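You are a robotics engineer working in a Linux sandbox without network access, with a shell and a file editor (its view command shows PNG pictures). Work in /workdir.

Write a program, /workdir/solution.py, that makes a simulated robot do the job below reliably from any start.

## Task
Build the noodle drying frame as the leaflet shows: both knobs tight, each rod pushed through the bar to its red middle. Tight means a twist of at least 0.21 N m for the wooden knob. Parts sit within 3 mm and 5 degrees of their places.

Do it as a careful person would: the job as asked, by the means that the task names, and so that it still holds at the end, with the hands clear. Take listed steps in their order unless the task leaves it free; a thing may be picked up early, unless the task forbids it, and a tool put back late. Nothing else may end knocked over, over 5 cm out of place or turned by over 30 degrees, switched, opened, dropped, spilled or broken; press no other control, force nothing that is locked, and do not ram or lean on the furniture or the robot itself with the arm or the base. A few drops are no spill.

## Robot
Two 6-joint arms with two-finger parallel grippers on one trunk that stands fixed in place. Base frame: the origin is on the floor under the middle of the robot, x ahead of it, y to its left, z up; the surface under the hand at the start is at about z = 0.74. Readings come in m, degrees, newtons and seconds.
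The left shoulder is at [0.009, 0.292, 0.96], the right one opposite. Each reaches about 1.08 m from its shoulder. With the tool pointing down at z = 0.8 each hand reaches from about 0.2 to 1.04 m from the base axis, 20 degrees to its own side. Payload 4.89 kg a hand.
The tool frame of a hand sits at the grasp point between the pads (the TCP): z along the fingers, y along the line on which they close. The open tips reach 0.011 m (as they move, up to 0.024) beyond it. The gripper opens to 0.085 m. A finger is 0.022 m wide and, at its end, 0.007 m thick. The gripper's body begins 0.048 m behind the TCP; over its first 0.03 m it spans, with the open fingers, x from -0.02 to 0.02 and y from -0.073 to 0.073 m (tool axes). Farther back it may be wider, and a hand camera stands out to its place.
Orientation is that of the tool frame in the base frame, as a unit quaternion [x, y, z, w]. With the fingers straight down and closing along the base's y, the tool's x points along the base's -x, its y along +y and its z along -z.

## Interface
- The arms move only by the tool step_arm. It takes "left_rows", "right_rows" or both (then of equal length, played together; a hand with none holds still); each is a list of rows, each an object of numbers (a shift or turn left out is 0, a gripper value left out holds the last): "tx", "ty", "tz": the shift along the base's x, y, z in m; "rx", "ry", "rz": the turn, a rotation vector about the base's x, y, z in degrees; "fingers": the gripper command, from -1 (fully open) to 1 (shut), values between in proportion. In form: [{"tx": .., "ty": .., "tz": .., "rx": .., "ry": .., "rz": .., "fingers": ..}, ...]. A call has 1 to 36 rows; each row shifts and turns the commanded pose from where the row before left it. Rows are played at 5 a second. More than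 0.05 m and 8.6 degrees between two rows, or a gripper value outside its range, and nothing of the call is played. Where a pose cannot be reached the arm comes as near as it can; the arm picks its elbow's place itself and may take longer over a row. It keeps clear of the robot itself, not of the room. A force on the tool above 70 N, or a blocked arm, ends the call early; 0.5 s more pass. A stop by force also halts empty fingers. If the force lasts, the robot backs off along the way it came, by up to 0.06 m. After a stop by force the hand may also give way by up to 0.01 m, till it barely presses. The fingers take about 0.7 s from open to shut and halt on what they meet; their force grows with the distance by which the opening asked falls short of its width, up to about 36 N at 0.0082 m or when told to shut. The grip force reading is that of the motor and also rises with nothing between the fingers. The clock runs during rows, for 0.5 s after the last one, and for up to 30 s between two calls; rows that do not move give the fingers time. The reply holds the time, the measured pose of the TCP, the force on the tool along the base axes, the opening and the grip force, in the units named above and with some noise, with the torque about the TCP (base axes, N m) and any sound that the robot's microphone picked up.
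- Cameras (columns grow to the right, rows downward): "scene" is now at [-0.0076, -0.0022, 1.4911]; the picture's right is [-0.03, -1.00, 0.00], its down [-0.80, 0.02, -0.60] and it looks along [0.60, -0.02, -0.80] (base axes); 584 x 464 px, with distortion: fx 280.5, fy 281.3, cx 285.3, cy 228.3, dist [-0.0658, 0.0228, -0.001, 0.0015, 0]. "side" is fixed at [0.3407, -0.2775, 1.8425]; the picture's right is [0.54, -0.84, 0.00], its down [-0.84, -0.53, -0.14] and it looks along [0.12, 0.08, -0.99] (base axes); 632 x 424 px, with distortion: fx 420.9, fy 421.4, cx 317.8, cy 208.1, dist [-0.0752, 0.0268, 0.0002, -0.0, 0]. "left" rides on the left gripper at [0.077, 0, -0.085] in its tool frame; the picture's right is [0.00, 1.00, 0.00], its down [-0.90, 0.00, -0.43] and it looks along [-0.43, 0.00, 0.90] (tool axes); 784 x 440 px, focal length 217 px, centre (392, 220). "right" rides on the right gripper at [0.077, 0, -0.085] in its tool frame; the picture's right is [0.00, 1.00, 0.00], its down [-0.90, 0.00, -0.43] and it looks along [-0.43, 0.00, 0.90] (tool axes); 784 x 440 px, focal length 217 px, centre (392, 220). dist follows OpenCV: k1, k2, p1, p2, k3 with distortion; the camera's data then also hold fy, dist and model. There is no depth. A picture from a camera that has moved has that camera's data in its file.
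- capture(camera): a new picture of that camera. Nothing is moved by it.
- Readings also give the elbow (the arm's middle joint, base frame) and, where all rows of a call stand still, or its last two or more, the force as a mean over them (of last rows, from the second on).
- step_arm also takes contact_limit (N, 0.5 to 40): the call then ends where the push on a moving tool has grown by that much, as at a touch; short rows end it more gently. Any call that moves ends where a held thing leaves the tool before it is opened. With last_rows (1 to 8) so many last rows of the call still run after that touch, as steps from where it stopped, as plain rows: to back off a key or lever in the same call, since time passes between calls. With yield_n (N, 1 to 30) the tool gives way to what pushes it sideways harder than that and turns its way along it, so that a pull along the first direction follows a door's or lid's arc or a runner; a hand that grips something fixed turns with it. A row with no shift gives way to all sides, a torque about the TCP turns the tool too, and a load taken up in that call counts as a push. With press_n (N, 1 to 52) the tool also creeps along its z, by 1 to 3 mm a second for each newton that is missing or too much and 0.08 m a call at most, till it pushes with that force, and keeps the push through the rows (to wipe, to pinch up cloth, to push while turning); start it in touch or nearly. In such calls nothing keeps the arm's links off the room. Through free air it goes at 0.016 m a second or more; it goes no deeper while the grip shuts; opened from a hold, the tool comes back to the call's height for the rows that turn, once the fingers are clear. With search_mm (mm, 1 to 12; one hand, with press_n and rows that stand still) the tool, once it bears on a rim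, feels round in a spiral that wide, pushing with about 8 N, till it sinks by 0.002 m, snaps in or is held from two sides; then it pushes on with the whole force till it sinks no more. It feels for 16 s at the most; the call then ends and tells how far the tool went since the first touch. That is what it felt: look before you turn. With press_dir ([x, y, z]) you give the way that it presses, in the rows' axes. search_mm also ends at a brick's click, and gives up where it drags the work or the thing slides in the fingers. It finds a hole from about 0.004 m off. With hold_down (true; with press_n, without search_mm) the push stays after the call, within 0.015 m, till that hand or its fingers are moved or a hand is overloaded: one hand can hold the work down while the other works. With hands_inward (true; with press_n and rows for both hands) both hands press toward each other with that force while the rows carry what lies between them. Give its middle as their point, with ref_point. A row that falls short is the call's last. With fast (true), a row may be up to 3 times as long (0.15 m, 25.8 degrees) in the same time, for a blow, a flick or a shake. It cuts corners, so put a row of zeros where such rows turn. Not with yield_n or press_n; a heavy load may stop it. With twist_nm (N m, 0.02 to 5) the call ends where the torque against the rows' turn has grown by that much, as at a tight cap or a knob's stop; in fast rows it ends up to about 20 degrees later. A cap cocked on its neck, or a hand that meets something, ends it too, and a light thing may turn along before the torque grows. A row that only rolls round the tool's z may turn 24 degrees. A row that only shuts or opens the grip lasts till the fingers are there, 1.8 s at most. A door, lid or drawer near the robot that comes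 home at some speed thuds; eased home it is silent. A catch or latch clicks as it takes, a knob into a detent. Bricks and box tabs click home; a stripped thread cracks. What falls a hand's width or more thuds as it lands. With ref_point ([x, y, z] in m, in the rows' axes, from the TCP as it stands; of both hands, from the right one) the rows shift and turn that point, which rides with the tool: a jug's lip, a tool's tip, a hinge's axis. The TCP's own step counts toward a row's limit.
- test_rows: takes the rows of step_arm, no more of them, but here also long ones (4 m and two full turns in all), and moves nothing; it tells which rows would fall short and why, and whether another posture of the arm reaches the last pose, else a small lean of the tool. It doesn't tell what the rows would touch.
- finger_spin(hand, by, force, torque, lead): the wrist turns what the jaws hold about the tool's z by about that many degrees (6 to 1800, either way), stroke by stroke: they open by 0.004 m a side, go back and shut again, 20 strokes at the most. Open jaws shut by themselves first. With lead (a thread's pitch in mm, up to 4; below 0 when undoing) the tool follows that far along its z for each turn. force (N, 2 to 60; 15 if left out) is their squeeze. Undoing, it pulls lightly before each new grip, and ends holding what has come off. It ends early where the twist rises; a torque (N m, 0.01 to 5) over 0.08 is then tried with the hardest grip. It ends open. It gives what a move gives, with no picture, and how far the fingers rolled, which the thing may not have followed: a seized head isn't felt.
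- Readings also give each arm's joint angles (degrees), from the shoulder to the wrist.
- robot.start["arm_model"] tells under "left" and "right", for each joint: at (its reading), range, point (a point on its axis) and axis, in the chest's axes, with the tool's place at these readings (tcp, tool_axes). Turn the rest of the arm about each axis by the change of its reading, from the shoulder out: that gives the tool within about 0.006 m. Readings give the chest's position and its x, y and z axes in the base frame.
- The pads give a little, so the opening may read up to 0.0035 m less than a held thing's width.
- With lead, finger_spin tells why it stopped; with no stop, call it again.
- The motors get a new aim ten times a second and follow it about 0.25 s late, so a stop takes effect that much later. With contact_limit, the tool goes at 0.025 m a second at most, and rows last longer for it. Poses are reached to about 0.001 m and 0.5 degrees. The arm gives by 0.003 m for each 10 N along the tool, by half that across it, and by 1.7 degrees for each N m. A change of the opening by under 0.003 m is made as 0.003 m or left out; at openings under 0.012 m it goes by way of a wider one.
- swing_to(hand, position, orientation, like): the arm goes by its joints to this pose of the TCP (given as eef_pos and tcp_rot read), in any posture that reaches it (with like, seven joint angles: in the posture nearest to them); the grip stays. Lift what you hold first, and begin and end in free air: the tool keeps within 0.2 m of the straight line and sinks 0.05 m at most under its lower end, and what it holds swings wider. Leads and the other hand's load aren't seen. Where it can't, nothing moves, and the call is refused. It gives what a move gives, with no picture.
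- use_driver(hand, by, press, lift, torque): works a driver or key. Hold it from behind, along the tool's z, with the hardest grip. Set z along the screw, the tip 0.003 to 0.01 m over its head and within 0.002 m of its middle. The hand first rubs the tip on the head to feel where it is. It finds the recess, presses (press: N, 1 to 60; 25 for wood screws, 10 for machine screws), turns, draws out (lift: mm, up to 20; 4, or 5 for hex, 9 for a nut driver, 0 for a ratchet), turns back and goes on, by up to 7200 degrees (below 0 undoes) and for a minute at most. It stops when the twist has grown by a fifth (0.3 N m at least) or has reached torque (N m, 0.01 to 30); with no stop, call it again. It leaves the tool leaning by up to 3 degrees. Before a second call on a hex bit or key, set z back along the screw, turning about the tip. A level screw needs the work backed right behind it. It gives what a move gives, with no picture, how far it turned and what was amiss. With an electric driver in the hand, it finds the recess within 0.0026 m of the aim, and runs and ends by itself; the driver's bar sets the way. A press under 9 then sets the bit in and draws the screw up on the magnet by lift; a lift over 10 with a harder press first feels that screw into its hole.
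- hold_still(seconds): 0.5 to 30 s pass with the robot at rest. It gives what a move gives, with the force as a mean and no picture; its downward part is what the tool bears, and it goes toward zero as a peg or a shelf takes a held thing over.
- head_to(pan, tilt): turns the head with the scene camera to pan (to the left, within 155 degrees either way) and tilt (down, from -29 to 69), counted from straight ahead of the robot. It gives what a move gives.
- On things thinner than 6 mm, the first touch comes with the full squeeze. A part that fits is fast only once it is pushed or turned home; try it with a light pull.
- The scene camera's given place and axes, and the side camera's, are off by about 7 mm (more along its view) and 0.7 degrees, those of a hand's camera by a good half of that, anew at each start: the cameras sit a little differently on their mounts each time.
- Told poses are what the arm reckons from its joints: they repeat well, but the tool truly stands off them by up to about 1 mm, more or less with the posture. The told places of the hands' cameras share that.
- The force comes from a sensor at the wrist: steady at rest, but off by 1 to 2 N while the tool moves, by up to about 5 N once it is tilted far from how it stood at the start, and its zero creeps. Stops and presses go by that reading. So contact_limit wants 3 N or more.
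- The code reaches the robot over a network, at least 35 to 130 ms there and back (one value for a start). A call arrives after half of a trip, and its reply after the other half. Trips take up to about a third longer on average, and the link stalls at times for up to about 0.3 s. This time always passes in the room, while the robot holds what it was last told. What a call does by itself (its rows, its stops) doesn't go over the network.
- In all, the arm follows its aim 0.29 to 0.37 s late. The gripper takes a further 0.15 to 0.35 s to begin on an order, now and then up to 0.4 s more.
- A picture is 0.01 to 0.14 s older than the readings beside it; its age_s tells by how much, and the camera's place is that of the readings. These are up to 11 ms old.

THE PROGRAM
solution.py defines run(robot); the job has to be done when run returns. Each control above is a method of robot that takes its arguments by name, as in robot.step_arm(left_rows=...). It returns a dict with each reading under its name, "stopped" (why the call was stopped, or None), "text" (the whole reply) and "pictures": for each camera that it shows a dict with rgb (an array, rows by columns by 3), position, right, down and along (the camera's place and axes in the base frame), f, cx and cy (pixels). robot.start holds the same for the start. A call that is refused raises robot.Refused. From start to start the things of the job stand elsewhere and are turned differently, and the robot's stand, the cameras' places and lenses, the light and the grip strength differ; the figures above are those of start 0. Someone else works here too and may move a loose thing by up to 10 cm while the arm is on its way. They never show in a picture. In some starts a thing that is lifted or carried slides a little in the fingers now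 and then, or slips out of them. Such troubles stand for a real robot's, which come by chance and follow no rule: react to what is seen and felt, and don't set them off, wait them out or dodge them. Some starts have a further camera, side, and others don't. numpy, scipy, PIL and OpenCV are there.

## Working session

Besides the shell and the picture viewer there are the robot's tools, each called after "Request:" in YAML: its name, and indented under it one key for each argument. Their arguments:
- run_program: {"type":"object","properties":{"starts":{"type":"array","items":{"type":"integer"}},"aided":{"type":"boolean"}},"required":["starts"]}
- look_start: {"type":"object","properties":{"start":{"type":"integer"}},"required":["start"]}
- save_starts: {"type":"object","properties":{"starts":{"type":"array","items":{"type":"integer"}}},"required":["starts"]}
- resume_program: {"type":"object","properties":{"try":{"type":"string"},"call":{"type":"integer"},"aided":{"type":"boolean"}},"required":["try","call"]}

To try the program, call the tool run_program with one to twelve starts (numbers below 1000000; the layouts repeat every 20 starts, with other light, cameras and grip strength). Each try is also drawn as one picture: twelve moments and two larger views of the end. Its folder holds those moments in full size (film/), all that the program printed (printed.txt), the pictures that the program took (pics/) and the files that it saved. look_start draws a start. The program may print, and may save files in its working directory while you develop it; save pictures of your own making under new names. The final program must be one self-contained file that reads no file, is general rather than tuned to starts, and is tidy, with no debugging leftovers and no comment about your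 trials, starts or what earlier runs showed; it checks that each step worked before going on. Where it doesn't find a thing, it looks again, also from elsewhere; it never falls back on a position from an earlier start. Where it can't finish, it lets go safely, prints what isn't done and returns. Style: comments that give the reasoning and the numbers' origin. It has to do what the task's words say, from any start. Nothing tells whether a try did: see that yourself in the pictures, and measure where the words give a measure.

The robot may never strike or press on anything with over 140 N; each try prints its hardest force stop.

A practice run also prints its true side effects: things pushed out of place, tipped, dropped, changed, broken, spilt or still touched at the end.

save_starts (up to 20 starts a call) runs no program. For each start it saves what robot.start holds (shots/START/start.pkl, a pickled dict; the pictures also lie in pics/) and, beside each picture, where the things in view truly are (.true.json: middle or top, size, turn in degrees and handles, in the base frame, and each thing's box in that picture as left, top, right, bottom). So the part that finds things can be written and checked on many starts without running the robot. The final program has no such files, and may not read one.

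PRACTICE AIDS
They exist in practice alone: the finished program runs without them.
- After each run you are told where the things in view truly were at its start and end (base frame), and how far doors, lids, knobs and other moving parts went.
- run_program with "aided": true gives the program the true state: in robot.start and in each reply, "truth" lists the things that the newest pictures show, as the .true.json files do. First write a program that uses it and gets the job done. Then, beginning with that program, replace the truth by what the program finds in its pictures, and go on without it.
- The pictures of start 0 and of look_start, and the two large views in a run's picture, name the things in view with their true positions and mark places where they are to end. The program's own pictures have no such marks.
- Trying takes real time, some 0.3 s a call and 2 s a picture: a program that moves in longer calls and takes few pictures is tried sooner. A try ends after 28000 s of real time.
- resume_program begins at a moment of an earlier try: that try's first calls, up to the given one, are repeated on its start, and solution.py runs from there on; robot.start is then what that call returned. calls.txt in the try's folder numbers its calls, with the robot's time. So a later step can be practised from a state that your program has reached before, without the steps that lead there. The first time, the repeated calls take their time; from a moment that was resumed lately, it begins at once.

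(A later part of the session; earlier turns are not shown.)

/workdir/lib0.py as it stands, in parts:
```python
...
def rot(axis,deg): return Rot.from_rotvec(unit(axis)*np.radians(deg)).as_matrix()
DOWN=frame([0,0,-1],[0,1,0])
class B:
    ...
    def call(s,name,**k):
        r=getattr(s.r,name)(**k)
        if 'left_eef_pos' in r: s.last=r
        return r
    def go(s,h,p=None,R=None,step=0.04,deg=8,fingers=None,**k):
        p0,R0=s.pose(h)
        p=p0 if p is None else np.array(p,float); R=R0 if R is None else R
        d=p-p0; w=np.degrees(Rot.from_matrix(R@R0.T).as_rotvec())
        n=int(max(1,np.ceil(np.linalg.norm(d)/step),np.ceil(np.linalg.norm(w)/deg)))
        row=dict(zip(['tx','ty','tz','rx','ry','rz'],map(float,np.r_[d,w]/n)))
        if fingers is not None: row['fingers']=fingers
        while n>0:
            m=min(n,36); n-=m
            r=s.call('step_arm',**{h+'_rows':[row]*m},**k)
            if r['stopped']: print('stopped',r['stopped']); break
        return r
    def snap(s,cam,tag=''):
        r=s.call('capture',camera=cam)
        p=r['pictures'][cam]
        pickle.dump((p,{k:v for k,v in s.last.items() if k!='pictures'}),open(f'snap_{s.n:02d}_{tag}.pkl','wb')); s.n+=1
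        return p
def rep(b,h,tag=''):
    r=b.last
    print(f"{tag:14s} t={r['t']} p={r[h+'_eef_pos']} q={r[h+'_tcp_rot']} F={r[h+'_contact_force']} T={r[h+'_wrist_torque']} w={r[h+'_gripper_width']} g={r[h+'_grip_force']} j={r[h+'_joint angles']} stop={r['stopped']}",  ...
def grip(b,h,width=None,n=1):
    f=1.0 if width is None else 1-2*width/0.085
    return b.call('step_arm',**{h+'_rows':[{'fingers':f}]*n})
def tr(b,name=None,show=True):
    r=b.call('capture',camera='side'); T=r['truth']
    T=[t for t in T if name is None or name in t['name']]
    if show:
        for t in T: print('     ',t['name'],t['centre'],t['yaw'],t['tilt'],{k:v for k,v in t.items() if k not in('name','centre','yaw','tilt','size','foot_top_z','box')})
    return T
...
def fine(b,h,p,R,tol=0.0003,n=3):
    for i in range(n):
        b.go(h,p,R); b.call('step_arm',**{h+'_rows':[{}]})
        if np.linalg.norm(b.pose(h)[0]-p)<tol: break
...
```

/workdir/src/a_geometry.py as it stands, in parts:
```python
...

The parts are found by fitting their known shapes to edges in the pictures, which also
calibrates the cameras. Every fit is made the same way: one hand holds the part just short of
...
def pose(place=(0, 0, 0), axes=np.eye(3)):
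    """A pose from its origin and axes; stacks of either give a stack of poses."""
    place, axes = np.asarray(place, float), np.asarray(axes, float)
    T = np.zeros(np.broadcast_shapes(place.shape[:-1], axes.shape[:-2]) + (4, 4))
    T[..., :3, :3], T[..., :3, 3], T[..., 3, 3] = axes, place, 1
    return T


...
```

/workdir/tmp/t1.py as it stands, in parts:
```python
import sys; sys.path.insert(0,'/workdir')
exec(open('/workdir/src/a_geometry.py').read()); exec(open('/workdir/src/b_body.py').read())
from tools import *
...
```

```bash
cd /workdir && cat runs/004_start0/printed.txt | cut -c1-300 | sed -n 60,140p; cat runs/005_start0/printed.txt | cut -c1-260 | head -90
```

```text
spin           t=358.6 p=[0.5043, -0.1878, 1.0444] q=[0.986, -0.166, 0.002, 0.001] F=[-0.2, 0.4, -0.2] T=[-0.03, -0.05, -0.02] w=0.0452 g=0.0 j=[43.6, 35.8, 0.0, 56.9, 92.9, 90.0, -155.5] stop=None {'fingers rolled': 720.0, 'strokes': 5}
['t: 358.6', 'fingers rolled: 720.0', 'strokes: 5']
      wooden knob [0.392, 0.119, 0.769] -152.0 0 {}
      wooden knob [0.505, -0.19, 1.014] 82.0 0 {}
spin           t=396.7 p=[0.5052, -0.1891, 1.0447] q=[0.935, 0.354, 0.005, 0.004] F=[-0.2, 0.5, -0.2] T=[-0.05, -0.02, -0.02] w=0.0448 g=0.0 j=[43.7, 35.7, 0.0, 57.1, 93.4, 90.3, -94.9] stop=the twist at the wrist rose to the torque asked for {'fingers rolled': 305.0, 'strokes': 4}
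['t: 396.7', 'fingers rolled: 305.0', 'strokes: 4', 'stopped: the twist at the wrist rose to the torque asked for']
      wooden knob [0.392, 0.119, 0.769] -152.0 0 {}
      wooden knob [0.505, -0.19, 1.013] 83.0 0 {}
      frame post [0.505, 0.09, 0.884] -90.0 0 {}
      frame post [0.505, -0.19, 0.884] -92.0 0 {}
      holed bar [0.505, -0.05, 0.984] -90.0 0 {}
      drying rod [0.55, -0.268, 0.771] -90.0 90 {}
      drying rod [0.55, -0.303, 0.771] -90.0 90 {}
      drying rod [0.55, -0.338, 0.771] -90.0 90 {}
      drying rod [0.55, -0.373, 0.771] -90.0 90 {}
      drying rod [0.55, -0.408, 0.771] -90.0 90 {}
      drying rod [0.55, -0.443, 0.771] -90.0 90 {}
      wooden knob [0.392, 0.119, 0.769] -152.0 0 {}
      wooden knob [0.505, -0.19, 1.013] 83.0 0 {}
      frame base [0.505, -0.05, 0.767] -90.0 0 {}
      noodle frame board [0.55, -0.05, 0.755] -90.0 0 {}
      wooden knob [0.392, 0.119, 0.769] -152.0 0 {}
      wooden knob [0.505, -0.19, 1.013] 83.0 0 {}
      wooden knob [0.392, 0.119, 0.769] -152.0 0 {}
      wooden knob [0.505, -0.19, 1.013] 83.0 0 {}
      wooden knob [0.392, 0.119, 0.769] -152.0 0 {}
      wooden knob [0.505, -0.19, 1.013] 83.0 0 {}
grip           t=414.2 p=[0.3921, 0.1192, 0.784] q=[0.001, 1.0, 0.0, -0.002] F=[0.0, 0.4, -0.4] T=[-0.05, 0.01, -0.01] w=0.0316 g=35.7 j=[24.7, 17.8, 0.0, 131.9, 149.5, 89.9, 24.6] stop=None {}
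      wooden knob [0.392, 0.119, 0.77] -152.0 0 {}
      wooden knob [0.505, -0.19, 1.013] 83.0 0 {}
      wooden knob [0.392, 0.119, 1.066] -152.0 0 {}
      wooden knob [0.505, -0.19, 1.013] 83.0 0 {}
over           t=423.3 p=[0.5045, 0.09, 1.0414] q=[0.002, 1.0, -0.001, 0.001] F=[-0.1, 0.4, -0.6] T=[-0.01, -0.03, -0.01] w=0.0316 g=35.1 j=[22.5, 7.7, 0.0, 96.8, 104.6, 89.9, 22.3] stop=None {}
      wooden knob [0.505, 0.09, 1.027] -152.0 0 {}
      wooden knob [0.505, -0.19, 1.013] 83.0 0 {}
in0            t=424.7 p=[0.5046, 0.0902, 1.0403] q=[0.002, 1.0, -0.001, 0.001] F=[0.0, 0.3, -0.5] T=[0.0, 0.0, 0.01] w=0.0316 g=36.0 j=[22.5, 7.7, 0.0, 96.9, 104.8, 89.9, 22.3] stop=None {}
in1            t=426.0 p=[0.5047, 0.0901, 1.0392] q=[0.002, 1.0, -0.001, 0.001] F=[-0.1, 0.4, -0.3] T=[-0.02, -0.01, -0.01] w=0.0316 g=35.8 j=[22.5, 7.8, 0.0, 97.0, 104.9, 89.9, 22.3] stop=None {}
in2            t=427.3 p=[0.5044, 0.0901, 1.037] q=[0.002, 1.0, -0.001, 0.001] F=[-0.1, 0.1, -0.2] T=[0.03, -0.01, 0.01] w=0.0316 g=35.5 j=[22.5, 7.8, 0.0, 97.3, 105.2, 89.9, 22.3] stop=None {}
in3            t=428.6 p=[0.5045, 0.0901, 1.036] q=[0.002, 1.0, -0.001, 0.001] F=[-0.4, 0.5, 0.1] T=[-0.04, -0.03, 0.0] w=0.0316 g=35.4 j=[22.5, 7.9, 0.0, 97.4, 105.4, 89.9, 22.3] stop=None {}
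in4            t=429.8 p=[0.5046, 0.09, 1.0341] q=[0.002, 1.0, -0.001, 0.001] F=[0.1, 0.0, 0.5] T=[0.07, 0.02, -0.01] w=0.0316 g=35.2 j=[22.5, 8.0, 0.0, 97.6, 105.6, 89.9, 22.4] stop=None {}
in5            t=431.1 p=[0.5046, 0.09, 1.034] q=[0.002, 1.0, -0.001, 0.001] F=[0.2, 0.3, 2.6] T=[0.02, 0.03, -0.02] w=0.0316 g=35.7 j=[22.5, 8.0, 0.0, 97.6, 105.6, 89.9, 22.4] stop=None {}
in6            t=432.4 p=[0.5048, 0.0899, 1.034] q=[0.002, 1.0, -0.001, 0.001] F=[0.0, 0.0, 6.9] T=[0.1, 0.11, -0.01] w=0.0316 g=36.1 j=[22.6, 8.0, 0.0, 97.5, 105.7, 90.0, 22.4] stop=None {}
      wooden knob [0.505, 0.09, 1.019] -152.0 0 {}
      wooden knob [0.505, -0.19, 1.013] 83.0 0 {}
spin           t=485.9 p=[0.5064, 0.0893, 1.0332] q=[0.001, 1.0, -0.004, 0.001] F=[-0.3, 0.2, -0.7] T=[-0.02, -0.04, -0.02] w=0.046 g=0.1 j=[22.4, 8.1, 0.0, 97.6, 105.9, 89.6, 22.3] stop=None {'fingers rolled': 720.0, 'strokes': 6}
['t: 485.9', 'fingers rolled: 720.0', 'strokes: 6']
      wooden knob [0.505, 0.089, 1.017] -151.0 0 {}
      wooden knob [0.505, -0.19, 1.013] 83.0 0 {}
spin           t=541.6 p=[0.5052, 0.0898, 1.0316] q=[0.001, 1.0, -0.009, 0.0] F=[0.0, -0.2, -0.6] T=[0.06, 0.0, -0.01] w=0.046 g=0.1 j=[22.1, 7.9, 0.0, 98.2, 106.5, 89.0, 22.0] stop=None {'fingers rolled': 720.0, 'strokes': 6}
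['t: 541.6', 'fingers rolled: 720.0', 'strokes: 6']
      wooden knob [0.505, 0.089, 1.015] -150.0 0 {}
      wooden knob [0.505, -0.19, 1.013] 83.0 0 {}
spin           t=598.0 p=[0.5045, 0.0904, 1.0298] q=[0.001, 1.0, -0.009, -0.001] F=[-0.3, -0.3, -0.6] T=[0.05, -0.04, -0.01] w=0.046 g=0.1 j=[22.1, 7.9, 0.0, 98.4, 106.5, 89.0, 22.0] stop=None {'fingers rolled': 720.0, 'strokes': 6}
['t: 598.0', 'fingers rolled: 720.0', 'strokes: 6']
      wooden knob [0.505, 0.09, 1.013] -150.0 0 {}
      wooden knob [0.504, -0.19, 1.013] 83.0 0 {}
spin           t=612.0 p=[0.5045, 0.0908, 1.0302] q=[0.19, 0.982, -0.011, 0.001] F=[-0.2, -0.1, -0.4] T=[0.03, -0.03, -0.02] w=0.046 g=0.0 j=[22.0, 7.8, 0.0, 98.4, 106.5, 88.8, 0.0] stop=the twist at the wrist rose to the torque asked for {'fingers rolled': 14.0, 'strokes': 2}
['t: 612.0', 'fingers rolled: 14.0', 'strokes: 2', 'stopped: the twist at the wrist rose to the torque asked for']
      wooden knob [0.505, 0.09, 1.013] -172.0 0 {}
      wooden knob [0.505, -0.19, 1.013] 83.0 0 {}
      frame post [0.505, 0.09, 0.884] -92.0 0 {}
      frame post [0.505, -0.19, 0.884] -92.0 0 {}
      holed bar [0.505, -0.05, 0.984] -90.0 0 {}
      drying rod [0.55, -0.268, 0.771] -90.0 90 {}
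      drying rod [0.55, -0.303, 0.771] -90.0 90 {}
      drying rod [0.55, -0.338, 0.771] -90.0 90 {}
      drying rod [0.55, -0.373, 0.771] -90.0 90 {}
      drying rod [0.55, -0.408, 0.771] -90.0 90 {}
      drying rod [0.55, -0.443, 0.771] -90.0 90 {}
      wooden knob [0.505, 0.09, 1.013] -172.0 0 {}
      wooden knob [0.505, -0.19, 1.013] 83.0 0 {}
      frame base [0.505, -0.05, 0.767] -90.0 0 {}
      noodle frame board [0.55, -0.05, 0.755] -90.0 0 {}
vantage        t=160.4 p=[0.4611, 0.2201, 0.9901] q=[0.003, 0.976, -0.216, 0.002] F=[-0.3, 0.9, -0.1] T=[-0.11, -0.04, 0.05] w=0.0556 g=0.2 j=[-5.2, -8.8, 0.0, 123.9, 112.8, 65.2, -6.2] stop=None {}
grip           t=169.4 p=[0.5006, -0.2673, 0.7824] q=[0.0, 1.0, -0.007, 0.0] F=[-0.6, -1.1, 0.3] T=[0.1, -0.08, 0.02] w=0.0096 g=35.8 j=[2.8, 19.9, 0.0, 128.9, 148.7, 90.8, 2.9] stop=None {}
{'name': 'drying rod', 'centre': [0.55, -0.267, 0.771], 'size': [0.01, 0.01, 0.22], 'yaw': -90.0, 'tilt': 90, 'foot_top_z': [0.766, 0.776]}
front          t=180.6 p=[0.3264, 0.0508, 0.9962] q=[-0.003, 1.0, -0.003, -0.004] F=[-0.5, 0.0, -0.2] T=[0.0, -0.06, 0.0] w=0.0096 g=36.0 j=[46.2, 8.2, 0.0, 103.0, 110.7, 90.0, 45.8] stop=None {}
[0.3301     0.05054034 0.99540868]
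{'name': 'drying rod', 'centre': [0.376, 0.051, 0.985], 'size': [0.01, 0.01, 0.22], 'yaw': -90.0, 'tilt': 90, 'foot_top_z': [0.979, 0.99]}
      holed bar [0.505, -0.05, 0.984] -90.0 0 {}
in -0.002      t=182.3 p=[0.3283, 0.0509, 0.9961] q=[-0.003, 1.0, -0.003, -0.004] F=[-0.6, 0.3, 0.2] T=[-0.05, -0.07, 0.01] w=0.0096 g=35.2 j=[46.0, 8.3, 0.0, 102.8, 110.6, 90.0, 45.6] stop=None {}
in 0.000       t=183.8 p=[0.3303, 0.0508, 0.9962] q=[-0.003, 1.0, -0.003, -0.004] F=[-0.6, 0.4, 0.2] T=[-0.08, -0.08, 0.01] w=0.0096 g=35.8 j=[45.8, 8.5, 0.0, 102.7, 110.6, 90.0, 45.5] stop=None {}
in 0.002       t=185.3 p=[0.3322, 0.0508, 0.9962] q=[-0.003, 1.0, -0.003, -0.004] F=[-0.6, 0.4, 0.3] T=[-0.07, -0.08, 0.01] w=0.0096 g=35.1 j=[45.7, 8.6, 0.0, 102.5, 110.6, 90.0, 45.3] stop=None {}
in 0.004       t=186.8 p=[0.334, 0.0508, 0.9962] q=[-0.003, 1.0, -0.004, -0.004] F=[-0.5, 0.3, 0.0] T=[-0.09, -0.03, -0.02] w=0.0096 g=35.8 j=[45.5, 8.7, 0.0, 102.4, 110.6, 90.0, 45.2] stop=None {}
in 0.006       t=188.3 p=[0.3356, 0.0504, 0.9961] q=[-0.003, 1.0, -0.003, -0.003] F=[-0.6, 0.2, 0.2] T=[-0.08, -0.07, -0.01] w=0.0096 g=36.1 j=[45.4, 8.8, 0.0, 102.3, 110.6, 90.0, 45.1] stop=None {}
in 0.008       t=189.7 p=[0.3377, 0.0505, 0.9962] q=[-0.003, 1.0, -0.003, -0.003] F=[-0.5, 0.2, 0.3] T=[-0.06, -0.07, -0.01] w=0.0096 g=35.9 j=[45.3, 8.9, 0.0, 102.1, 110.6, 90.0, 44.9] stop=None {}
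in 0.010       t=191.2 p=[0.3395, 0.0505, 0.9957] q=[-0.003, 1.0, -0.003, -0.002] F=[-0.9, 0.2, 0.5] T=[-0.07, -0.16, -0.03] w=0.0096 g=35.6 j=[45.1, 9.0, 0.0, 102.1, 110.7, 90.1, 44.8] stop=None {}
in 0.015       t=192.7 p=[0.3445, 0.0501, 0.9963] q=[-0.003, 1.0, -0.003, -0.002] F=[-0.6, -0.1, 0.6] T=[-0.04, -0.11, -0.02] w=0.0096 g=35.5 j=[44.7, 9.3, 0.0, 101.7, 110.6, 90.1, 44.4] stop=None {}
in 0.020       t=194.2 p=[0.3495, 0.0506, 0.9961] q=[-0.002, 1.0, -0.003, -0.003] F=[-1.0, 0.0, 0.1] T=[-0.09, -0.15, -0.06] w=0.0096 g=35.4 j=[44.4, 9.7, 0.0, 101.2, 110.5, 90.1, 44.1] stop=None {}
in 0.028       t=195.7 p=[0.3577, 0.0505, 0.9962] q=[-0.003, 1.0, -0.003, -0.003] F=[-0.7, -0.1, -0.2] T=[-0.02, -0.07, -0.02] w=0.0096 g=35.8 j=[43.7, 10.3, 0.0, 100.5, 110.3, 90.0, 43.4] stop=None {}
in 0.035       t=197.1 p=[0.3648, 0.0501, 0.9959] q=[-0.003, 1.0, -0.003, -0.003] F=[-0.6, 0.4, -0.5] T=[-0.1, -0.03, -0.02] w=0.0096 g=35.4 j=[43.2, 10.8, 0.0, 99.9, 110.1, 90.0, 42.9] stop=None {}
in 0.050       t=198.6 p=[0.3787, 0.0509, 0.9975] q=[0.001, 1.0, -0.003, -0.003] F=[-5.3, 1.4, 3.3] T=[-0.11, -0.05, -0.11] w=0.0096 g=36.2 j=[42.3, 11.8, 0.0, 98.4, 109.8, 90.1, 42.4] stop=None {}
in 0.065       t=200.1 p=[0.3913, 0.0517, 1.0018] q=[0.003, 1.0, -0.001, -0.005] F=[-12.6, 1.2, 14.0] T=[0.0, 0.11, -0.29] w=0.01 g=36.1 j=[41.3, 12.7, 0.0, 96.8, 109.0, 89.7, 41.7] stop=None {}
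      holed bar [0.541, -0.05, 0.987] -91.0 5 {}
{'name': 'drying rod', 'centre': [0.44, 0.051, 0.99], 'size': [0.01, 0.01, 0.22], 'yaw': -91.0, 'tilt': 89, 'foot_top_z': [0.983, 0.997]}
open           t=203.1 p=[0.389, 0.0523, 1.0035] q=[0.006, 1.0, 0.0, -0.01] F=[0.0, 0.4, 0.0] T=[-0.06, 0.01, 0.01] w=0.0252 g=0.1 j=[41.3, 12.5, 0.0, 96.6, 108.2, 89.3, 42.1] stop=None {}
{'name': 'drying rod', 'centre': [0.42, 0.051, 0.98], 'size': [0.01, 0.01, 0.22], 'yaw': -90.0, 'tilt': 93, 'foot_top_z': [0.97, 0.99]}
grip           t=216.0 p=[0.5003, -0.3026, 0.7833] q=[0.002, 1.0, 0.0, 0.0] F=[0.0, 0.3, 0.2] T=[-0.05, 0.02, 0.01] w=0.0096 g=35.5 j=[-2.2, 18.6, 0.0, 130.7, 149.4, 90.0, -1.9] stop=None {}
{'name': 'drying rod', 'centre': [0.55, -0.303, 0.771], 'size': [0.01, 0.01, 0.22], 'yaw': -90.0, 'tilt': 90, 'foot_top_z': [0.766, 0.776]}
front          t=227.0 p=[0.326, 0.0113, 0.996] q=[0.003, 1.0, 0.0, -0.004] F=[-0.3, 0.3, -0.1] T=[-0.05, -0.04, 0.01] w=0.0096 g=36.0 j=[42.9, 3.5, 0.0, 108.3, 111.5, 89.7, 43.2] stop=None {}
[0.32979968 0.0112612  0.9963    ]
{'name': 'drying rod', 'centre': [0.375, 0.011, 0.983], 'size': [0.01, 0.01, 0.22], 'yaw': -90.0, 'tilt': 89, 'foot_top_z': [0.977, 0.989]}
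      holed bar [0.505, -0.05, 0.984] -90.0 0 {}
in -0.002      t=228.7 p=[0.3272, 0.0115, 0.9966] q=[0.003, 1.0, 0.0, -0.004] F=[-0.2, 0.3, 0.1] T=[-0.06, -0.01, 0.01] w=0.0096 g=36.0 j=[42.8, 3.5, 0.0, 108.2, 111.4, 89.7, 43.1] stop=None {}
in 0.000       t=230.2 p=[0.3292, 0.0112, 0.9965] q=[0.003, 1.0, 0.0, -0.004] F=[0.2, 0.2, 0.1] T=[-0.06, 0.04, 0.02] w=0.0096 g=36.0 j=[42.6, 3.7, 0.0, 108.0, 111.3, 89.7, 42.9] stop=None {}
in 0.002       t=231.7 p=[0.3313, 0.0112, 0.9966] q=[0.003, 1.0, 0.0, -0.004] F=[-0.2, 0.3, 0.0] T=[-0.07, -0.02, 0.01] w=0.0096 g=35.6 j=[42.4, 3.8, 0.0, 107.8, 111.3, 89.7, 42.7] stop=None {}
in 0.004       t=233.2 p=[0.3332, 0.0113, 0.9967] q=[0.003, 1.0, 0.0, -0.003] F=[-0.2, 0.3, 0.3] T=[-0.05, -0.02, 0.02] w=0.0096 g=36.4 j=[42.3, 4.0, 0.0, 107.7, 111.4, 89.7, 42.6] stop=None {}
in 0.006       t=234.7 p=[0.3355, 0.0112, 0.9969] q=[0.002, 1.0, 0.0, -0.003] F=[-0.7, 0.4, 0.6] T=[-0.06, -0.11, 0.02] w=0.0096 g=35.7 j=[42.1, 4.1, 0.0, 107.6, 111.4, 89.8, 42.4] stop=None {}
in 0.008       t=236.1 p=[0.3377, 0.0112, 0.9969] q=[0.002, 1.0, 0.0, -0.003] F=[-0.4, 0.5, 0.6] T=[-0.09, -0.09, 0.02] w=0.0096 g=36.3 j=[42.0, 4.2, 0.0, 107.4, 111.4, 89.8, 42.3] stop=None {}
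in 0.010       t=237.6 p=[0.3396, 0.0113, 0.9967] q=[0.002, 1.0, 0.0, -0.002] F=[-0.6, 0.8, 1.2] T=[-0.12, -0.18, 0.02] w=0.0096 g=35.8 j=[41.9, 4.4, 0.0, 107.3, 111.5, 89.9, 42.1] stop=None {}
in 0.015       t=239.1 p=[0.3446, 0.0111, 0.9968] q=[0.002, 1.0, 0.0, -0.002] F=[-0.2, 0.4, 0.8] T=[-0.07, -0.11, 0.01] w=0.0096 g=35.8 j=[41.5, 4.7, 0.0, 106.9, 111.4, 89.8, 41.7] stop=None {}
in 0.020       t=240.6 p=[0.3498, 0.0109, 0.996] q=[0.003, 1.0, 0.0, -0.004] F=[-0.1, 0.4, -0.1] T=[-0.07, 0.01, 0.01] w=0.0096 g=35.6 j=[41.0, 5.2, 0.0, 106.4, 111.3, 89.7, 41.3] stop=None {}
in 0.028       t=242.1 p=[0.3569, 0.0108, 0.9967] q=[0.003, 1.0, 0.0, -0.004] F=[-0.2, 0.6, -0.4] T=[-0.1, 0.0, 0.02] w=0.0096 g=36.3 j=[40.4, 5.7, 0.0, 105.7, 111.1, 89.7, 40.7] stop=None {}
in 0.035       t=243.5 p=[0.3653, 0.0114, 0.9968] q=[0.003, 1.0, 0.0, -0.004] F=[0.0, 0.4, -0.4] T=[-0.11, 0.01, -0.01] w=0.0096 g=35.4 j=[39.9, 6.4, 0.0, 105.0, 111.0, 89.7, 40.2] stop=None {}
in 0.050       t=245.0 p=[0.3797, 0.0112, 0.9965] q=[0.003, 1.0, 0.0, -0.004] F=[-0.2, 0.5, -0.1] T=[-0.1, -0.02, 0.01] w=0.0096 g=35.8 j=[38.8, 7.5, 0.0, 103.7, 110.9, 89.7, 39.1] stop=None {}
in 0.065       t=246.5 p=[0.395, 0.0108, 0.9961] q=[0.003, 1.0, 0.0, -0.004] F=[-0.2, 0.8, -0.1] T=[-0.12, -0.02, 0.01] w=0.0096 g=35.7 j=[37.8, 8.7, 0.0, 102.4, 110.8, 89.7, 38.1] stop=None {}
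in 0.080       t=248.0 p=[0.4095, 0.0113, 0.9964] q=[0.003, 1.0, 0.0, -0.004] F=[-0.1, 0.5, 0.0] T=[-0.08, 0.0, 0.01] w=0.0096 g=35.4 j=[36.9, 10.0, 0.0, 100.9, 110.5, 89.7, 37.2] stop=None {}
in 0.095       t=249.4 p=[0.4246, 0.0107, 0.9962] q=[0.003, 1.0, 0.0, -0.004] F=[-0.2, 0.6, -0.2] T=[-0.11, -0.01, 0.0] w=0.0096 g=36.2 j=[35.9, 11.2, 0.0, 99.4, 110.2, 89.7, 36.2] stop=None {}
in 0.110       t=250.9 p=[0.4397, 0.0108, 0.9962] q=[0.003, 1.0, 0.0, -0.004] F=[0.3, 0.5, -0.2] T=[-0.08, 0.06, 0.01] w=0.0096 g=35.5 j=[35.0, 12.5, 0.0, 97.8, 109.9, 89.7, 35.3] stop=None {}
in 0.125       t=252.4 p=[0.4551, 0.0114, 0.9963] q=[0.003, 1.0, 0.0, -0.004] F=[-0.1, 0.1, -0.4] T=[-0.11, -0.02, 0.0] w=0.0096 g=35.5 j=[34.2, 13.9, 0.0, 96.0, 109.5, 89.8, 34.5] stop=None {}
      holed bar [0.506, -0.049, 0.984] -90.0 0 {}
{'name': 'drying rod', 'centre': [0.504, 0.011, 0.984], 'size': [0.01, 0.01, 0.22], 'yaw': -90.0, 'tilt': 90, 'foot_top_z': [0.979, 0.989]}
open           t=254.1 p=[0.455, 0.0115, 0.9964] q=[0.003, 1.0, 0.0, -0.004] F=[-0.3, 0.8, 0.0] T=[-0.13, -0.04, 0.02] w=0.0252 g=0.0 j=[34.2, 13.9, 0.0, 96.0, 109.5, 89.8, 34.5] stop=None {}
{'name': 'drying rod', 'centre': [0.504, 0.011, 0.983], 'size': [0.01, 0.01, 0.22], 'yaw': -90.0, 'tilt': 90, 'foot_top_z': [0.979, 0.988]}
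stopped stopped in row 3 (right hand): the force on the tool passed its limit at 120 N (the readings are from after the stop); the commanded pose is now the measured one
grip           t=267.9 p=[0.6105, -0.3377, 0.7936] q=[-0.002, 1.0, 0.002, 0.004] F=[-14.1, 2.7, 50.5] T=[0.05, -0.1, 0.07] w=0.0092 g=35.7 j=[-5.6, 27.0, 0.0, 114.1, 141.4, 89.7, -5.7] stop=None {'stops so far': '1, the hardest at 120 N'}
{'name': 'drying rod', 'centre': [0.551, -0.338, 0.771], 'size': [0.01, 0.01, 0.22], 'yaw': -90.0, 'tilt': 90, 'foot_top_z': [0.766, 0.776]}
stopped stopped in row 2 (right hand): the held thing left the tool; the commanded pose is now the measured one
front          t=278.6 p=[0.4354, -0.03, 1.0087] q=[0.0, 1.0, -0.001, 0.003] F=[0.1, 0.6, -0.2] T=[-0.09, 0.03, 0.02] w=0.0 g=27.6 j=[31.9, 7.4, 0.0, 102.1, 109.7, 90.3, 31.8] stop=None {'stops so far': '1, the hardest at 120 N'}
[ 0.44018415 -0.02941118  1.00849349]
{'name': 'drying rod', 'centre': [0.422, 0.051, 0.98], 'size': [0.01, 0.01, 0.22], 'yaw': -90.0, 'tilt': 92, 'foot_top_z': [0.971, 0.99]}
      holed bar [0.506, -0.049, 0.984] -90.0 0 {}
in -0.002      t=280.3 p=[0.4378, -0.0303, 1.0087] q=[0.0, 1.0, -0.001, 0.003] F=[-0.3, 0.5, 0.0] T=[-0.09, -0.03, 0.02] w=0.0 g=27.3 j=[31.7, 7.6, 0.0, 101.9, 109.7, 90.3, 31.7] stop=None {'stops so far': '1, the hardest at 120 N'}
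in 0.000       t=281.8 p=[0.4399, -0.0302, 1.0086] q=[0.0, 1.0, -0.001, 0.003] F=[-0.1, 0.2, -0.1] T=[-0.02, -0.02, 0.02] w=0.0 g=27.6 j=[31.6, 7.8, 0.0, 101.7, 109.6, 90.3, 31.6] stop=None {'stops so far': '1, the hardest at 120 N'}
in 0.002       t=283.3 p=[0.4421, -0.0302, 1.009] q=[0.0, 1.0, -0.001, 0.003] F=[0.0, 0.5, 0.0] T=[-0.08, 0.02, 0.01] w=0.0 g=28.1 j=[31.5, 7.9, 0.0, 101.5, 109.6, 90.3, 31.5] stop=None {'stops so far': '1, the hardest at 120 N'}
in 0.004       t=284.7 p=[0.444, -0.0303, 1.0089] q=[0.0, 1.0, -0.001, 0.003] F=[0.1, 0.3, 0.0] T=[-0.05, 0.02, 0.01] w=0.0 g=26.9 j=[31.4, 8.1, 0.0, 101.2, 109.6, 90.3, 31.3] stop=None {'stops so far': '1, the hardest at 120 N'}
in 0.006       t=286.2 p=[0.4459, -0.0295, 1.008] q=[0.0, 1.0, -0.001, 0.003] F=[-0.1, 0.5, -0.2] T=[-0.08, -0.01, 0.01] w=0.0 g=27.7 j=[31.3, 8.4, 0.0, 101.0, 109.6, 90.3, 31.3] stop=None {'stops so far': '1, the hardest at 120 N'}
in 0.008       t=287.7 p=[0.4481, -0.0296, 1.0082] q=[0.0, 1.0, -0.001, 0.003] F=[0.0, 0.4, -0.4] T=[-0.07, 0.0, 0.01] w=0.0 g=28.1 j=[31.2, 8.6, 0.0, 100.8, 109.6, 90.3, 31.2] stop=None {'stops so far': '1, the hardest at 120 N'}
in 0.010       t=289.2 p=[0.4497, -0.0296, 1.0083] q=[0.0, 1.0, -0.001, 0.003] F=[-0.2, 0.6, 0.0] T=[-0.11, -0.03, 0.01] w=0.0 g=27.7 j=[31.1, 8.8, 0.0, 100.6, 109.6, 90.3, 31.1] stop=None {'stops so far': '1, the hardest at 120 N'}
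in 0.015       t=290.7 p=[0.4543, -0.0298, 1.008] q=[0.0, 1.0, -0.001, 0.003] F=[-0.2, 0.9, -0.2] T=[-0.14, -0.01, 0.01] w=0.0 g=27.3 j=[30.8, 9.2, 0.0, 100.1, 109.5, 90.3, 30.8] stop=None {'stops so far': '1, the hardest at 120 N'}
in 0.020       t=292.1 p=[0.4594, -0.0299, 1.0082] q=[0.0, 1.0, -0.001, 0.003] F=[0.0, 0.6, -0.1] T=[-0.09, 0.01, 0.01] w=0.0 g=27.7 j=[30.6, 9.7, 0.0, 99.5, 109.4, 90.3, 30.5] stop=None {'stops so far': '1, the hardest at 120 N'}
in 0.028       t=293.6 p=[0.4669, -0.03, 1.0085] q=[0.0, 1.0, -0.001, 0.003] F=[0.0, 0.5, -0.1] T=[-0.1, 0.01, 0.01] w=0.0 g=27.8 j=[30.1, 10.4, 0.0, 98.7, 109.2, 90.3, 30.1] stop=None {'stops so far': '1, the hardest at 120 N'}
in 0.030       t=295.1 p=[0.4698, -0.0302, 1.0084] q=[0.0, 1.0, -0.001, 0.003] F=[-0.3, 0.8, -0.2] T=[-0.13, -0.03, 0.02] w=0.0 g=27.9 j=[30.0, 10.6, 0.0, 98.4, 109.2, 90.3, 30.0] stop=None {'stops so far': '1, the hardest at 120 N'}
      holed bar [0.506, -0.049, 0.984] -90.0 0 {}
{'name': 'drying rod', 'centre': [0.504, 0.011, 0.983], 'size': [0.01, 0.01, 0.22], 'yaw': -90.0, 'tilt': 90, 'foot_top_z': [0.979, 0.988]}
open           t=296.8 p=[0.4697, -0.0302, 1.0085] q=[0.0, 1.0, -0.001, 0.003] F=[-0.3, 0.8, -0.2] T=[-0.13, -0.02, 0.01] w=0.0248 g=0.1 j=[30.0, 10.6, 0.0, 98.4, 109.2, 90.3, 30.0] stop=None {'stops so far': '1, the hardest at 120 N'}
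{'name': 'drying rod', 'centre': [0.504, 0.011, 0.983], 'size': [0.01, 0.01, 0.22], 'yaw': -90.0, 'tilt': 90, 'foot_top_z': [0.979, 0.988]}
grip           t=309.1 p=[0.4998, -0.3738, 0.7824] q=[0.0, 1.0, -0.004, -0.002] F=[0.1, 0.1, 0.3] T=[-0.03, 0.05, 0.03] w=0.0096 g=36.1 j=[-11.4, 17.6, 0.0, 132.7, 150.2, 90.4, -11.4] stop=None {'stops so far': '1, the hardest at 120 N'}
{'name': 'drying rod', 'centre': [0.55, -0.374, 0.771], 'size': [0.01, 0.01, 0.22], 'yaw': -90.0, 'tilt': 90, 'foot_top_z': [0.766, 0.776]}
front          t=319.6 p=[0.3256, -0.0673, 0.995] q=[-0.001, 1.0, 0.001, 0.002] F=[0.2, 0.2, -0.3] T=[-0.06, 0.04, 0.02] w=0.0096 g=35.9 j=[35.4, -5.9, 0.0, 117.8, 112.1, 90.1, 35.4] stop=None {'stops so far': '1, the hardest at 120 N'}
[ 0.3292557  -0.06738861  0.99475236]
{'name': 'drying rod', 'centre': [0.376, -0.067, 0.984], 'size': [0.01, 0.01, 0.22], 'yaw': -90.0, 'tilt': 91, 'foot_top_z': [0.978, 0.99]}
      holed bar [0.506, -0.049, 0.984] -90.0 0 {}
in -0.002      t=321.3 p=[0.3274, -0.0681, 0.9951] q=[-0.001, 1.0, 0.001, 0.002] F=[-0.2, 0.5, -0.1] T=[-0.08, 0.0, 0.01] w=0.0096 g=36.1 j=[35.2, -5.9, 0.0, 117.8, 112.1, 90.1, 35.1] stop=None {'stops so far': '1, the hardest at 120 N'}
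in 0.000       t=322.8 p=[0.329, -0.0683, 0.9951] q=[-0.001, 1.0, 0.001, 0.002] F=[0.3, 0.8, -0.1] T=[-0.12, 0.07, 0.01] w=0.0096 g=35.4 j=[35.0, -5.7, 0.0, 117.6, 112.2, 90.1, 35.0] stop=None {'stops so far': '1, the hardest at 120 N'}
in 0.002       t=324.3 p=[0.3312, -0.0682, 0.9951] q=[0.0, 1.0, 0.001, 0.002] F=[-0.3, 0.6, -0.1] T=[-0.12, 0.0, -0.01] w=0.0096 g=36.6 j=[34.8, -5.5, 0.0, 117.5, 112.1, 90.0, 34.8] stop=None {'stops so far': '1, the hardest at 120 N'}
in 0.004       t=326.0 p=[0.3332, -0.0674, 0.9949] q=[0.002, 1.0, 0.001, -0.002] F=[-0.1, 0.1, -0.2] T=[-0.1, 0.01, -0.09] w=0.0096 g=36.4 j=[34.7, -5.1, 0.0, 117.0, 111.8, 89.9, 34.8] stop=None {'stops so far': '1, the hardest at 120 N'}
in 0.006       t=327.5 p=[0.3351, -0.0678, 0.9949] q=[0.001, 1.0, 0.001, -0.002] F=[-0.4, 0.1, 0.1] T=[-0.07, -0.05, -0.04] w=0.0096 g=35.7 j=[34.4, -5.0, 0.0, 116.9, 111.8, 89.8, 34.5] stop=None {'stops so far': '1, the hardest at 120 N'}
in 0.008       t=329.0 p=[0.3373, -0.0679, 0.9953] q=[0.001, 1.0, 0.001, -0.002] F=[-0.1, 0.2, 0.0] T=[-0.08, -0.02, -0.01] w=0.0096 g=35.9 j=[34.3, -4.9, 0.0, 116.7, 111.8, 89.8, 34.4] stop=None {'stops so far': '1, the hardest at 120 N'}
in 0.010       t=330.5 p=[0.3393, -0.0683, 0.9952] q=[0.001, 1.0, 0.001, -0.002] F=[-0.3, 0.1, 0.4] T=[-0.05, -0.07, -0.02] w=0.0096 g=35.7 j=[34.1, -4.7, 0.0, 116.6, 111.8, 89.8, 34.2] stop=None {'stops so far': '1, the hardest at 120 N'}
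in 0.015       t=331.9 p=[0.3444, -0.0676, 0.9952] q=[0.001, 1.0, 0.001, -0.001] F=[-0.4, 0.1, 0.3] T=[-0.11, -0.13, -0.07] w=0.0096 g=35.7 j=[33.8, -4.2, 0.0, 116.2, 111.9, 89.9, 33.9] stop=None {'stops so far': '1, the hardest at 120 N'}
in 0.020       t=333.4 p=[0.3488, -0.0679, 0.9951] q=[0.001, 1.0, 0.001, -0.002] F=[-0.1, 0.0, -0.3] T=[-0.08, -0.01, -0.07] w=0.0096 g=36.1 j=[33.4, -3.8, 0.0, 115.7, 111.8, 89.8, 33.6] stop=None {'stops so far': '1, the hardest at 120 N'}
in 0.028       t=334.9 p=[0.3566, -0.0674, 0.9954] q=[0.002, 1.0, 0.001, -0.003] F=[-0.9, -0.2, -0.2] T=[-0.11, -0.03, -0.09] w=0.0096 g=36.3 j=[32.9, -3.0, 0.0, 115.0, 111.8, 89.8, 33.1] stop=None {'stops so far': '1, the hardest at 120 N'}
```

View /workdir/runs/005_start0/film.png

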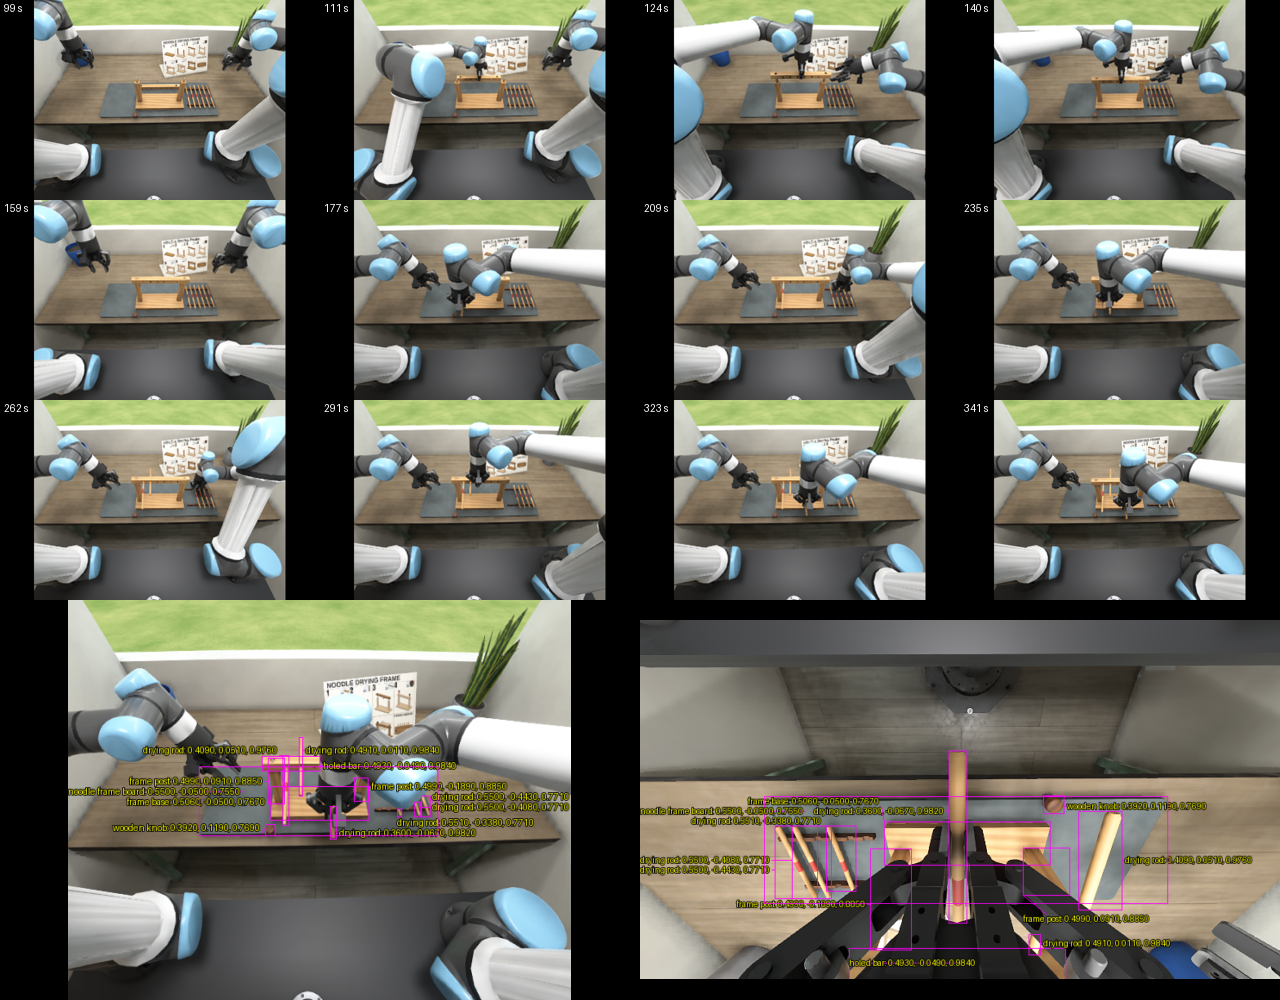

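```bash
cd /workdir && cp lib0.py solution.py && cat >> solution.py <<'E'
def test(b,h,p,R):
    p0,R0=b.pose(h); d=np.array(p)-p0; w=np.degrees(Rot.from_matrix(R@R0.T).as_rotvec())
    r=b.r.test_rows(**{h+'_rows':[dict(zip(['tx','ty','tz','rx','ry','rz'],map(float,np.r_[d,w])))]})
    return r
def run(robot):
    import os,time
    try: print('read',len(open('/workdir/src/a_geometry.py').read()))
    except Exception as e: print('cannot read',e)
    print(os.getcwd(),os.listdir('.'),os.cpu_count())
    b=B(robot); rep(b,'left','start'); rep(b,'right','start')
    b.go('right',[0.45,-0.45,1.1],DOWN)
    R=rot([0,1,0],-50)@DOWN@rot([0,0,1],180)
    R=rot([0,1,0],-50)@DOWN
    b.go('left',[0.42,0.3,1.05],R); b.go('left',[0.44,0.09,0.95],R); grip(b,'left',0.06)
    fine(b,'left',np.array([0.505,0.09,0.9]),R); grip(b,'left'); rep(b,'left','grip')
    tr(b,'post')
    for f in (12,25,38):
        for k in range(2):
            r=b.call('step_arm',left_rows=[{}]*2,press_n=f,press_dir=[0,0,-1]); rep(b,'left','press %d'%f)
        tr(b,'post')
        for k in range(10):
            r=b.call('step_arm',left_rows=[{'tz':0.002},{},{}]); rep(b,'left','pull')
            if r['left_contact_force'][2]<-6 or r['left_eef_pos'][2]>0.903: break
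        tr(b,'post')
        b.go('left',[0.505,0.09,0.9],R)
    grip(b,'left',0.06); b.go('left',[0.44,0.09,0.95],R); b.go('left',[0.42,0.4,1.1],DOWN)
    for tilt in (0,30,50):
        for y in (0.15,0.05,-0.05,-0.15):
            for x in (0.3,0.25,0.2,0.15):
                r=test(b,'right',[x,y,0.99],rot([0,1,0],-tilt)@DOWN); print(tilt,x,y,{k:v for k,v in r.items() if k not in('pictures','truth','text')} if x==.3 and y==.15 else '', r['text'][:400].replace('\n',' | '))
    b.go('right',[0.3,-0.05,1.0],rot([0,1,0],-50)@DOWN); rep(b,'right','a')
    r=b.go('right',[0.12,-0.05,1.0],rot([0,1,0],-50)@DOWN); rep(b,'right','short'); print(r['text'])
    r=b.call('step_arm',right_rows=[{'tx':0.02},{}]); rep(b,'right','back 2 cm'); print(r['text'])
    b.snap('scene'); b.snap('side')
E
```

```text
(no output)
```

Request:
resume_program:
  try: "003_start0"
  call: 93
  aided: true

```text
start 0: the program ran to its end; ended at 163 s after 104 calls; force stops 0; side effects: none; picture: runs/007_start0/film.png
truly, at the start (base frame, m): frame post middle [0.539, 0.31, 0.766], turned -90.0 degrees; frame post middle [0.539, 0.235, 0.766], turned -90.0 degrees; holed bar middle [0.65, -0.05, 0.768], turned -90.0 degrees; drying rod middle [0.55, -0.268, 0.771], turned -90.0 degrees; drying rod middle [0.55, -0.303, 0.771], turned -90.0 degrees; drying rod middle [0.55, -0.338, 0.771], turned -90.0 degrees; drying rod middle [0.55, -0.373, 0.771], turned -90.0 degrees; drying rod middle [0.55, -0.408, 0.771], turned -90.0 degrees; drying rod middle [0.55, -0.443, 0.771], turned -90.0 degrees; wooden knob middle [0.392, 0.119, 0.769], turned -152.0 degrees; wooden knob middle [0.706, 0.13, 0.769], turned 92.0 degrees; frame base middle [0.505, -0.05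, 0.767], turned -90.0 degrees; noodle frame board middle [0.55, -0.05, 0.755], turned -90.0 degrees; noodle drying frame leaflet middle [0.918, -0.294, 0.873], turned -77.0 degrees
truly, at the end (base frame, m): frame post middle [0.505, 0.09, 0.884], turned -89.0 degrees; frame post middle [0.505, -0.19, 0.884], turned -90.0 degrees; holed bar middle [0.65, -0.05, 0.768], turned -90.0 degrees; drying rod middle [0.55, -0.268, 0.771], turned -90.0 degrees; drying rod middle [0.55, -0.303, 0.771], turned -90.0 degrees; drying rod middle [0.55, -0.338, 0.771], turned -90.0 degrees; drying rod middle [0.55, -0.373, 0.771], turned -90.0 degrees; drying rod middle [0.55, -0.408, 0.771], turned -90.0 degrees; drying rod middle [0.55, -0.443, 0.771], turned -90.0 degrees; wooden knob middle [0.392, 0.119, 0.769], turned -152.0 degrees; wooden knob middle [0.706, 0.13, 0.769], turned 92.0 degrees; frame base middle [0.505, -0.05, 0.767], turned -90.0 degrees; noodle frame board middle [0.55, -0.05, 0.755], turned -90.0 degrees
 q=[-0.003, 0.906, -0.001, 0.423] F=[-0.1, 0.2, -0.1] T=[-0.01, -0.05, -0.01] w=0.0852 g=0.1 j=[60.8, -1.4, 0.0, 137.1, 165.9, 132.1, 48.7] stop=None {}
short          t=161.4 p=[0.1688, -0.0509, 1.0003] q=[0.0, 0.906, -0.001, 0.423] F=[-0.1, 0.2, -0.3] T=[-0.01, -0.06, -0.02] w=0.0852 g=0.0 j=[80.9, -7.1, 0.0, 135.6, 139.0, 139.2, 76.1] stop=None {'right hand out of reach, approached as far as the arm can': "row 4 (row 4: the arm would meet the robot's body; short by 0.012 m and 0.0 degrees)"}
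t: 161.4
left_eef_pos: [0.4207, 0.399, 1.1001]
left_tcp_rot: [0.001, 1.0, 0.001, 0.0]
left_contact_force: [0.1, 0.3, 0.0]
left_wrist_torque: [-0.03, 0.02, -0.03]
left_gripper_width: 0.06
left_grip_force: 0.0
left_joint angles: [-18.4, -21.5, 0.0, 113.5, 92.0, 90.1, -18.5]
left_elbow: [-0.0859, 0.3641, 1.3551]
right_eef_pos: [0.1688, -0.0509, 1.0003]
right_tcp_rot: [0.0, 0.906, -0.001, 0.423]
right_contact_force: [-0.1, 0.2, -0.3]
right_wrist_torque: [-0.01, -0.06, -0.02]
right_gripper_width: 0.0852
right_grip_force: 0.0
right_joint angles: [80.9, -7.1, 0.0, 135.6, 139.0, 139.2, 76.1]
right_elbow: [0.045, -0.4702, 1.3822]
right hand out of reach, approached as far as the arm can: row 4 (row 4: the arm would meet the robot's body; short by 0.012 m and 0.0 degrees)
right joints allow a turn about the tool's z of: [100.0, -250.0]
chest position: [-0.0003, 0.0, 0.96]
chest axes: [[1.0, 0.0, 0.0], [0.0, 1.0, 0.0001], [0.0, -0.0001, 1.0]]
head pan, tilt: [-1.6, 53.5]
back 2 cm      t=162.5 p=[0.1886, -0.0504, 1.0004] q=[0.0, 0.906, -0.001, 0.423] F=[-0.3, 0.0, -0.5] T=[0.0, -0.11, -0.01] w=0.0852 g=0.1 j=[77.8, -6.6, 0.0, 136.3, 143.7, 138.5, 71.4] stop=None {}
t: 162.5
left_eef_pos: [0.4207, 0.3991, 1.1001]
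left_tcp_rot: [0.001, 1.0, 0.001, 0.0]
left_contact_force: [0.2, 0.4, -0.2]
left_wrist_torque: [-0.05, 0.02, -0.02]
left_gripper_width: 0.06
left_grip_force: 0.1
left_joint angles: [-18.4, -21.6, 0.0, 113.5, 92.0, 90.1, -18.5]
left_elbow: [-0.0859, 0.3641, 1.3551]
right_eef_pos: [0.1886, -0.0504, 1.0004]
right_tcp_rot: [0.0, 0.906, -0.001, 0.423]
right_contact_force: [-0.3, 0.0, -0.5]
right_wrist_torque: [0.0, -0.11, -0.01]
right_gripper_width: 0.0852
right_grip_force: 0.1
right_joint angles: [77.8, -6.6, 0.0, 136.3, 143.7, 138.5, 71.4]
right_elbow: [0.043, -0.4659, 1.3821]
right joints allow a turn about the tool's z of: [100.0, -240.0]
chest position: [-0.0002, 0.0001, 0.96]
chest axes: [[1.0, 0.0, 0.0], [0.0, 1.0, 0.0], [0.0, 0.0, 1.0]]
head pan, tilt: [-1.6, 53.5]
```

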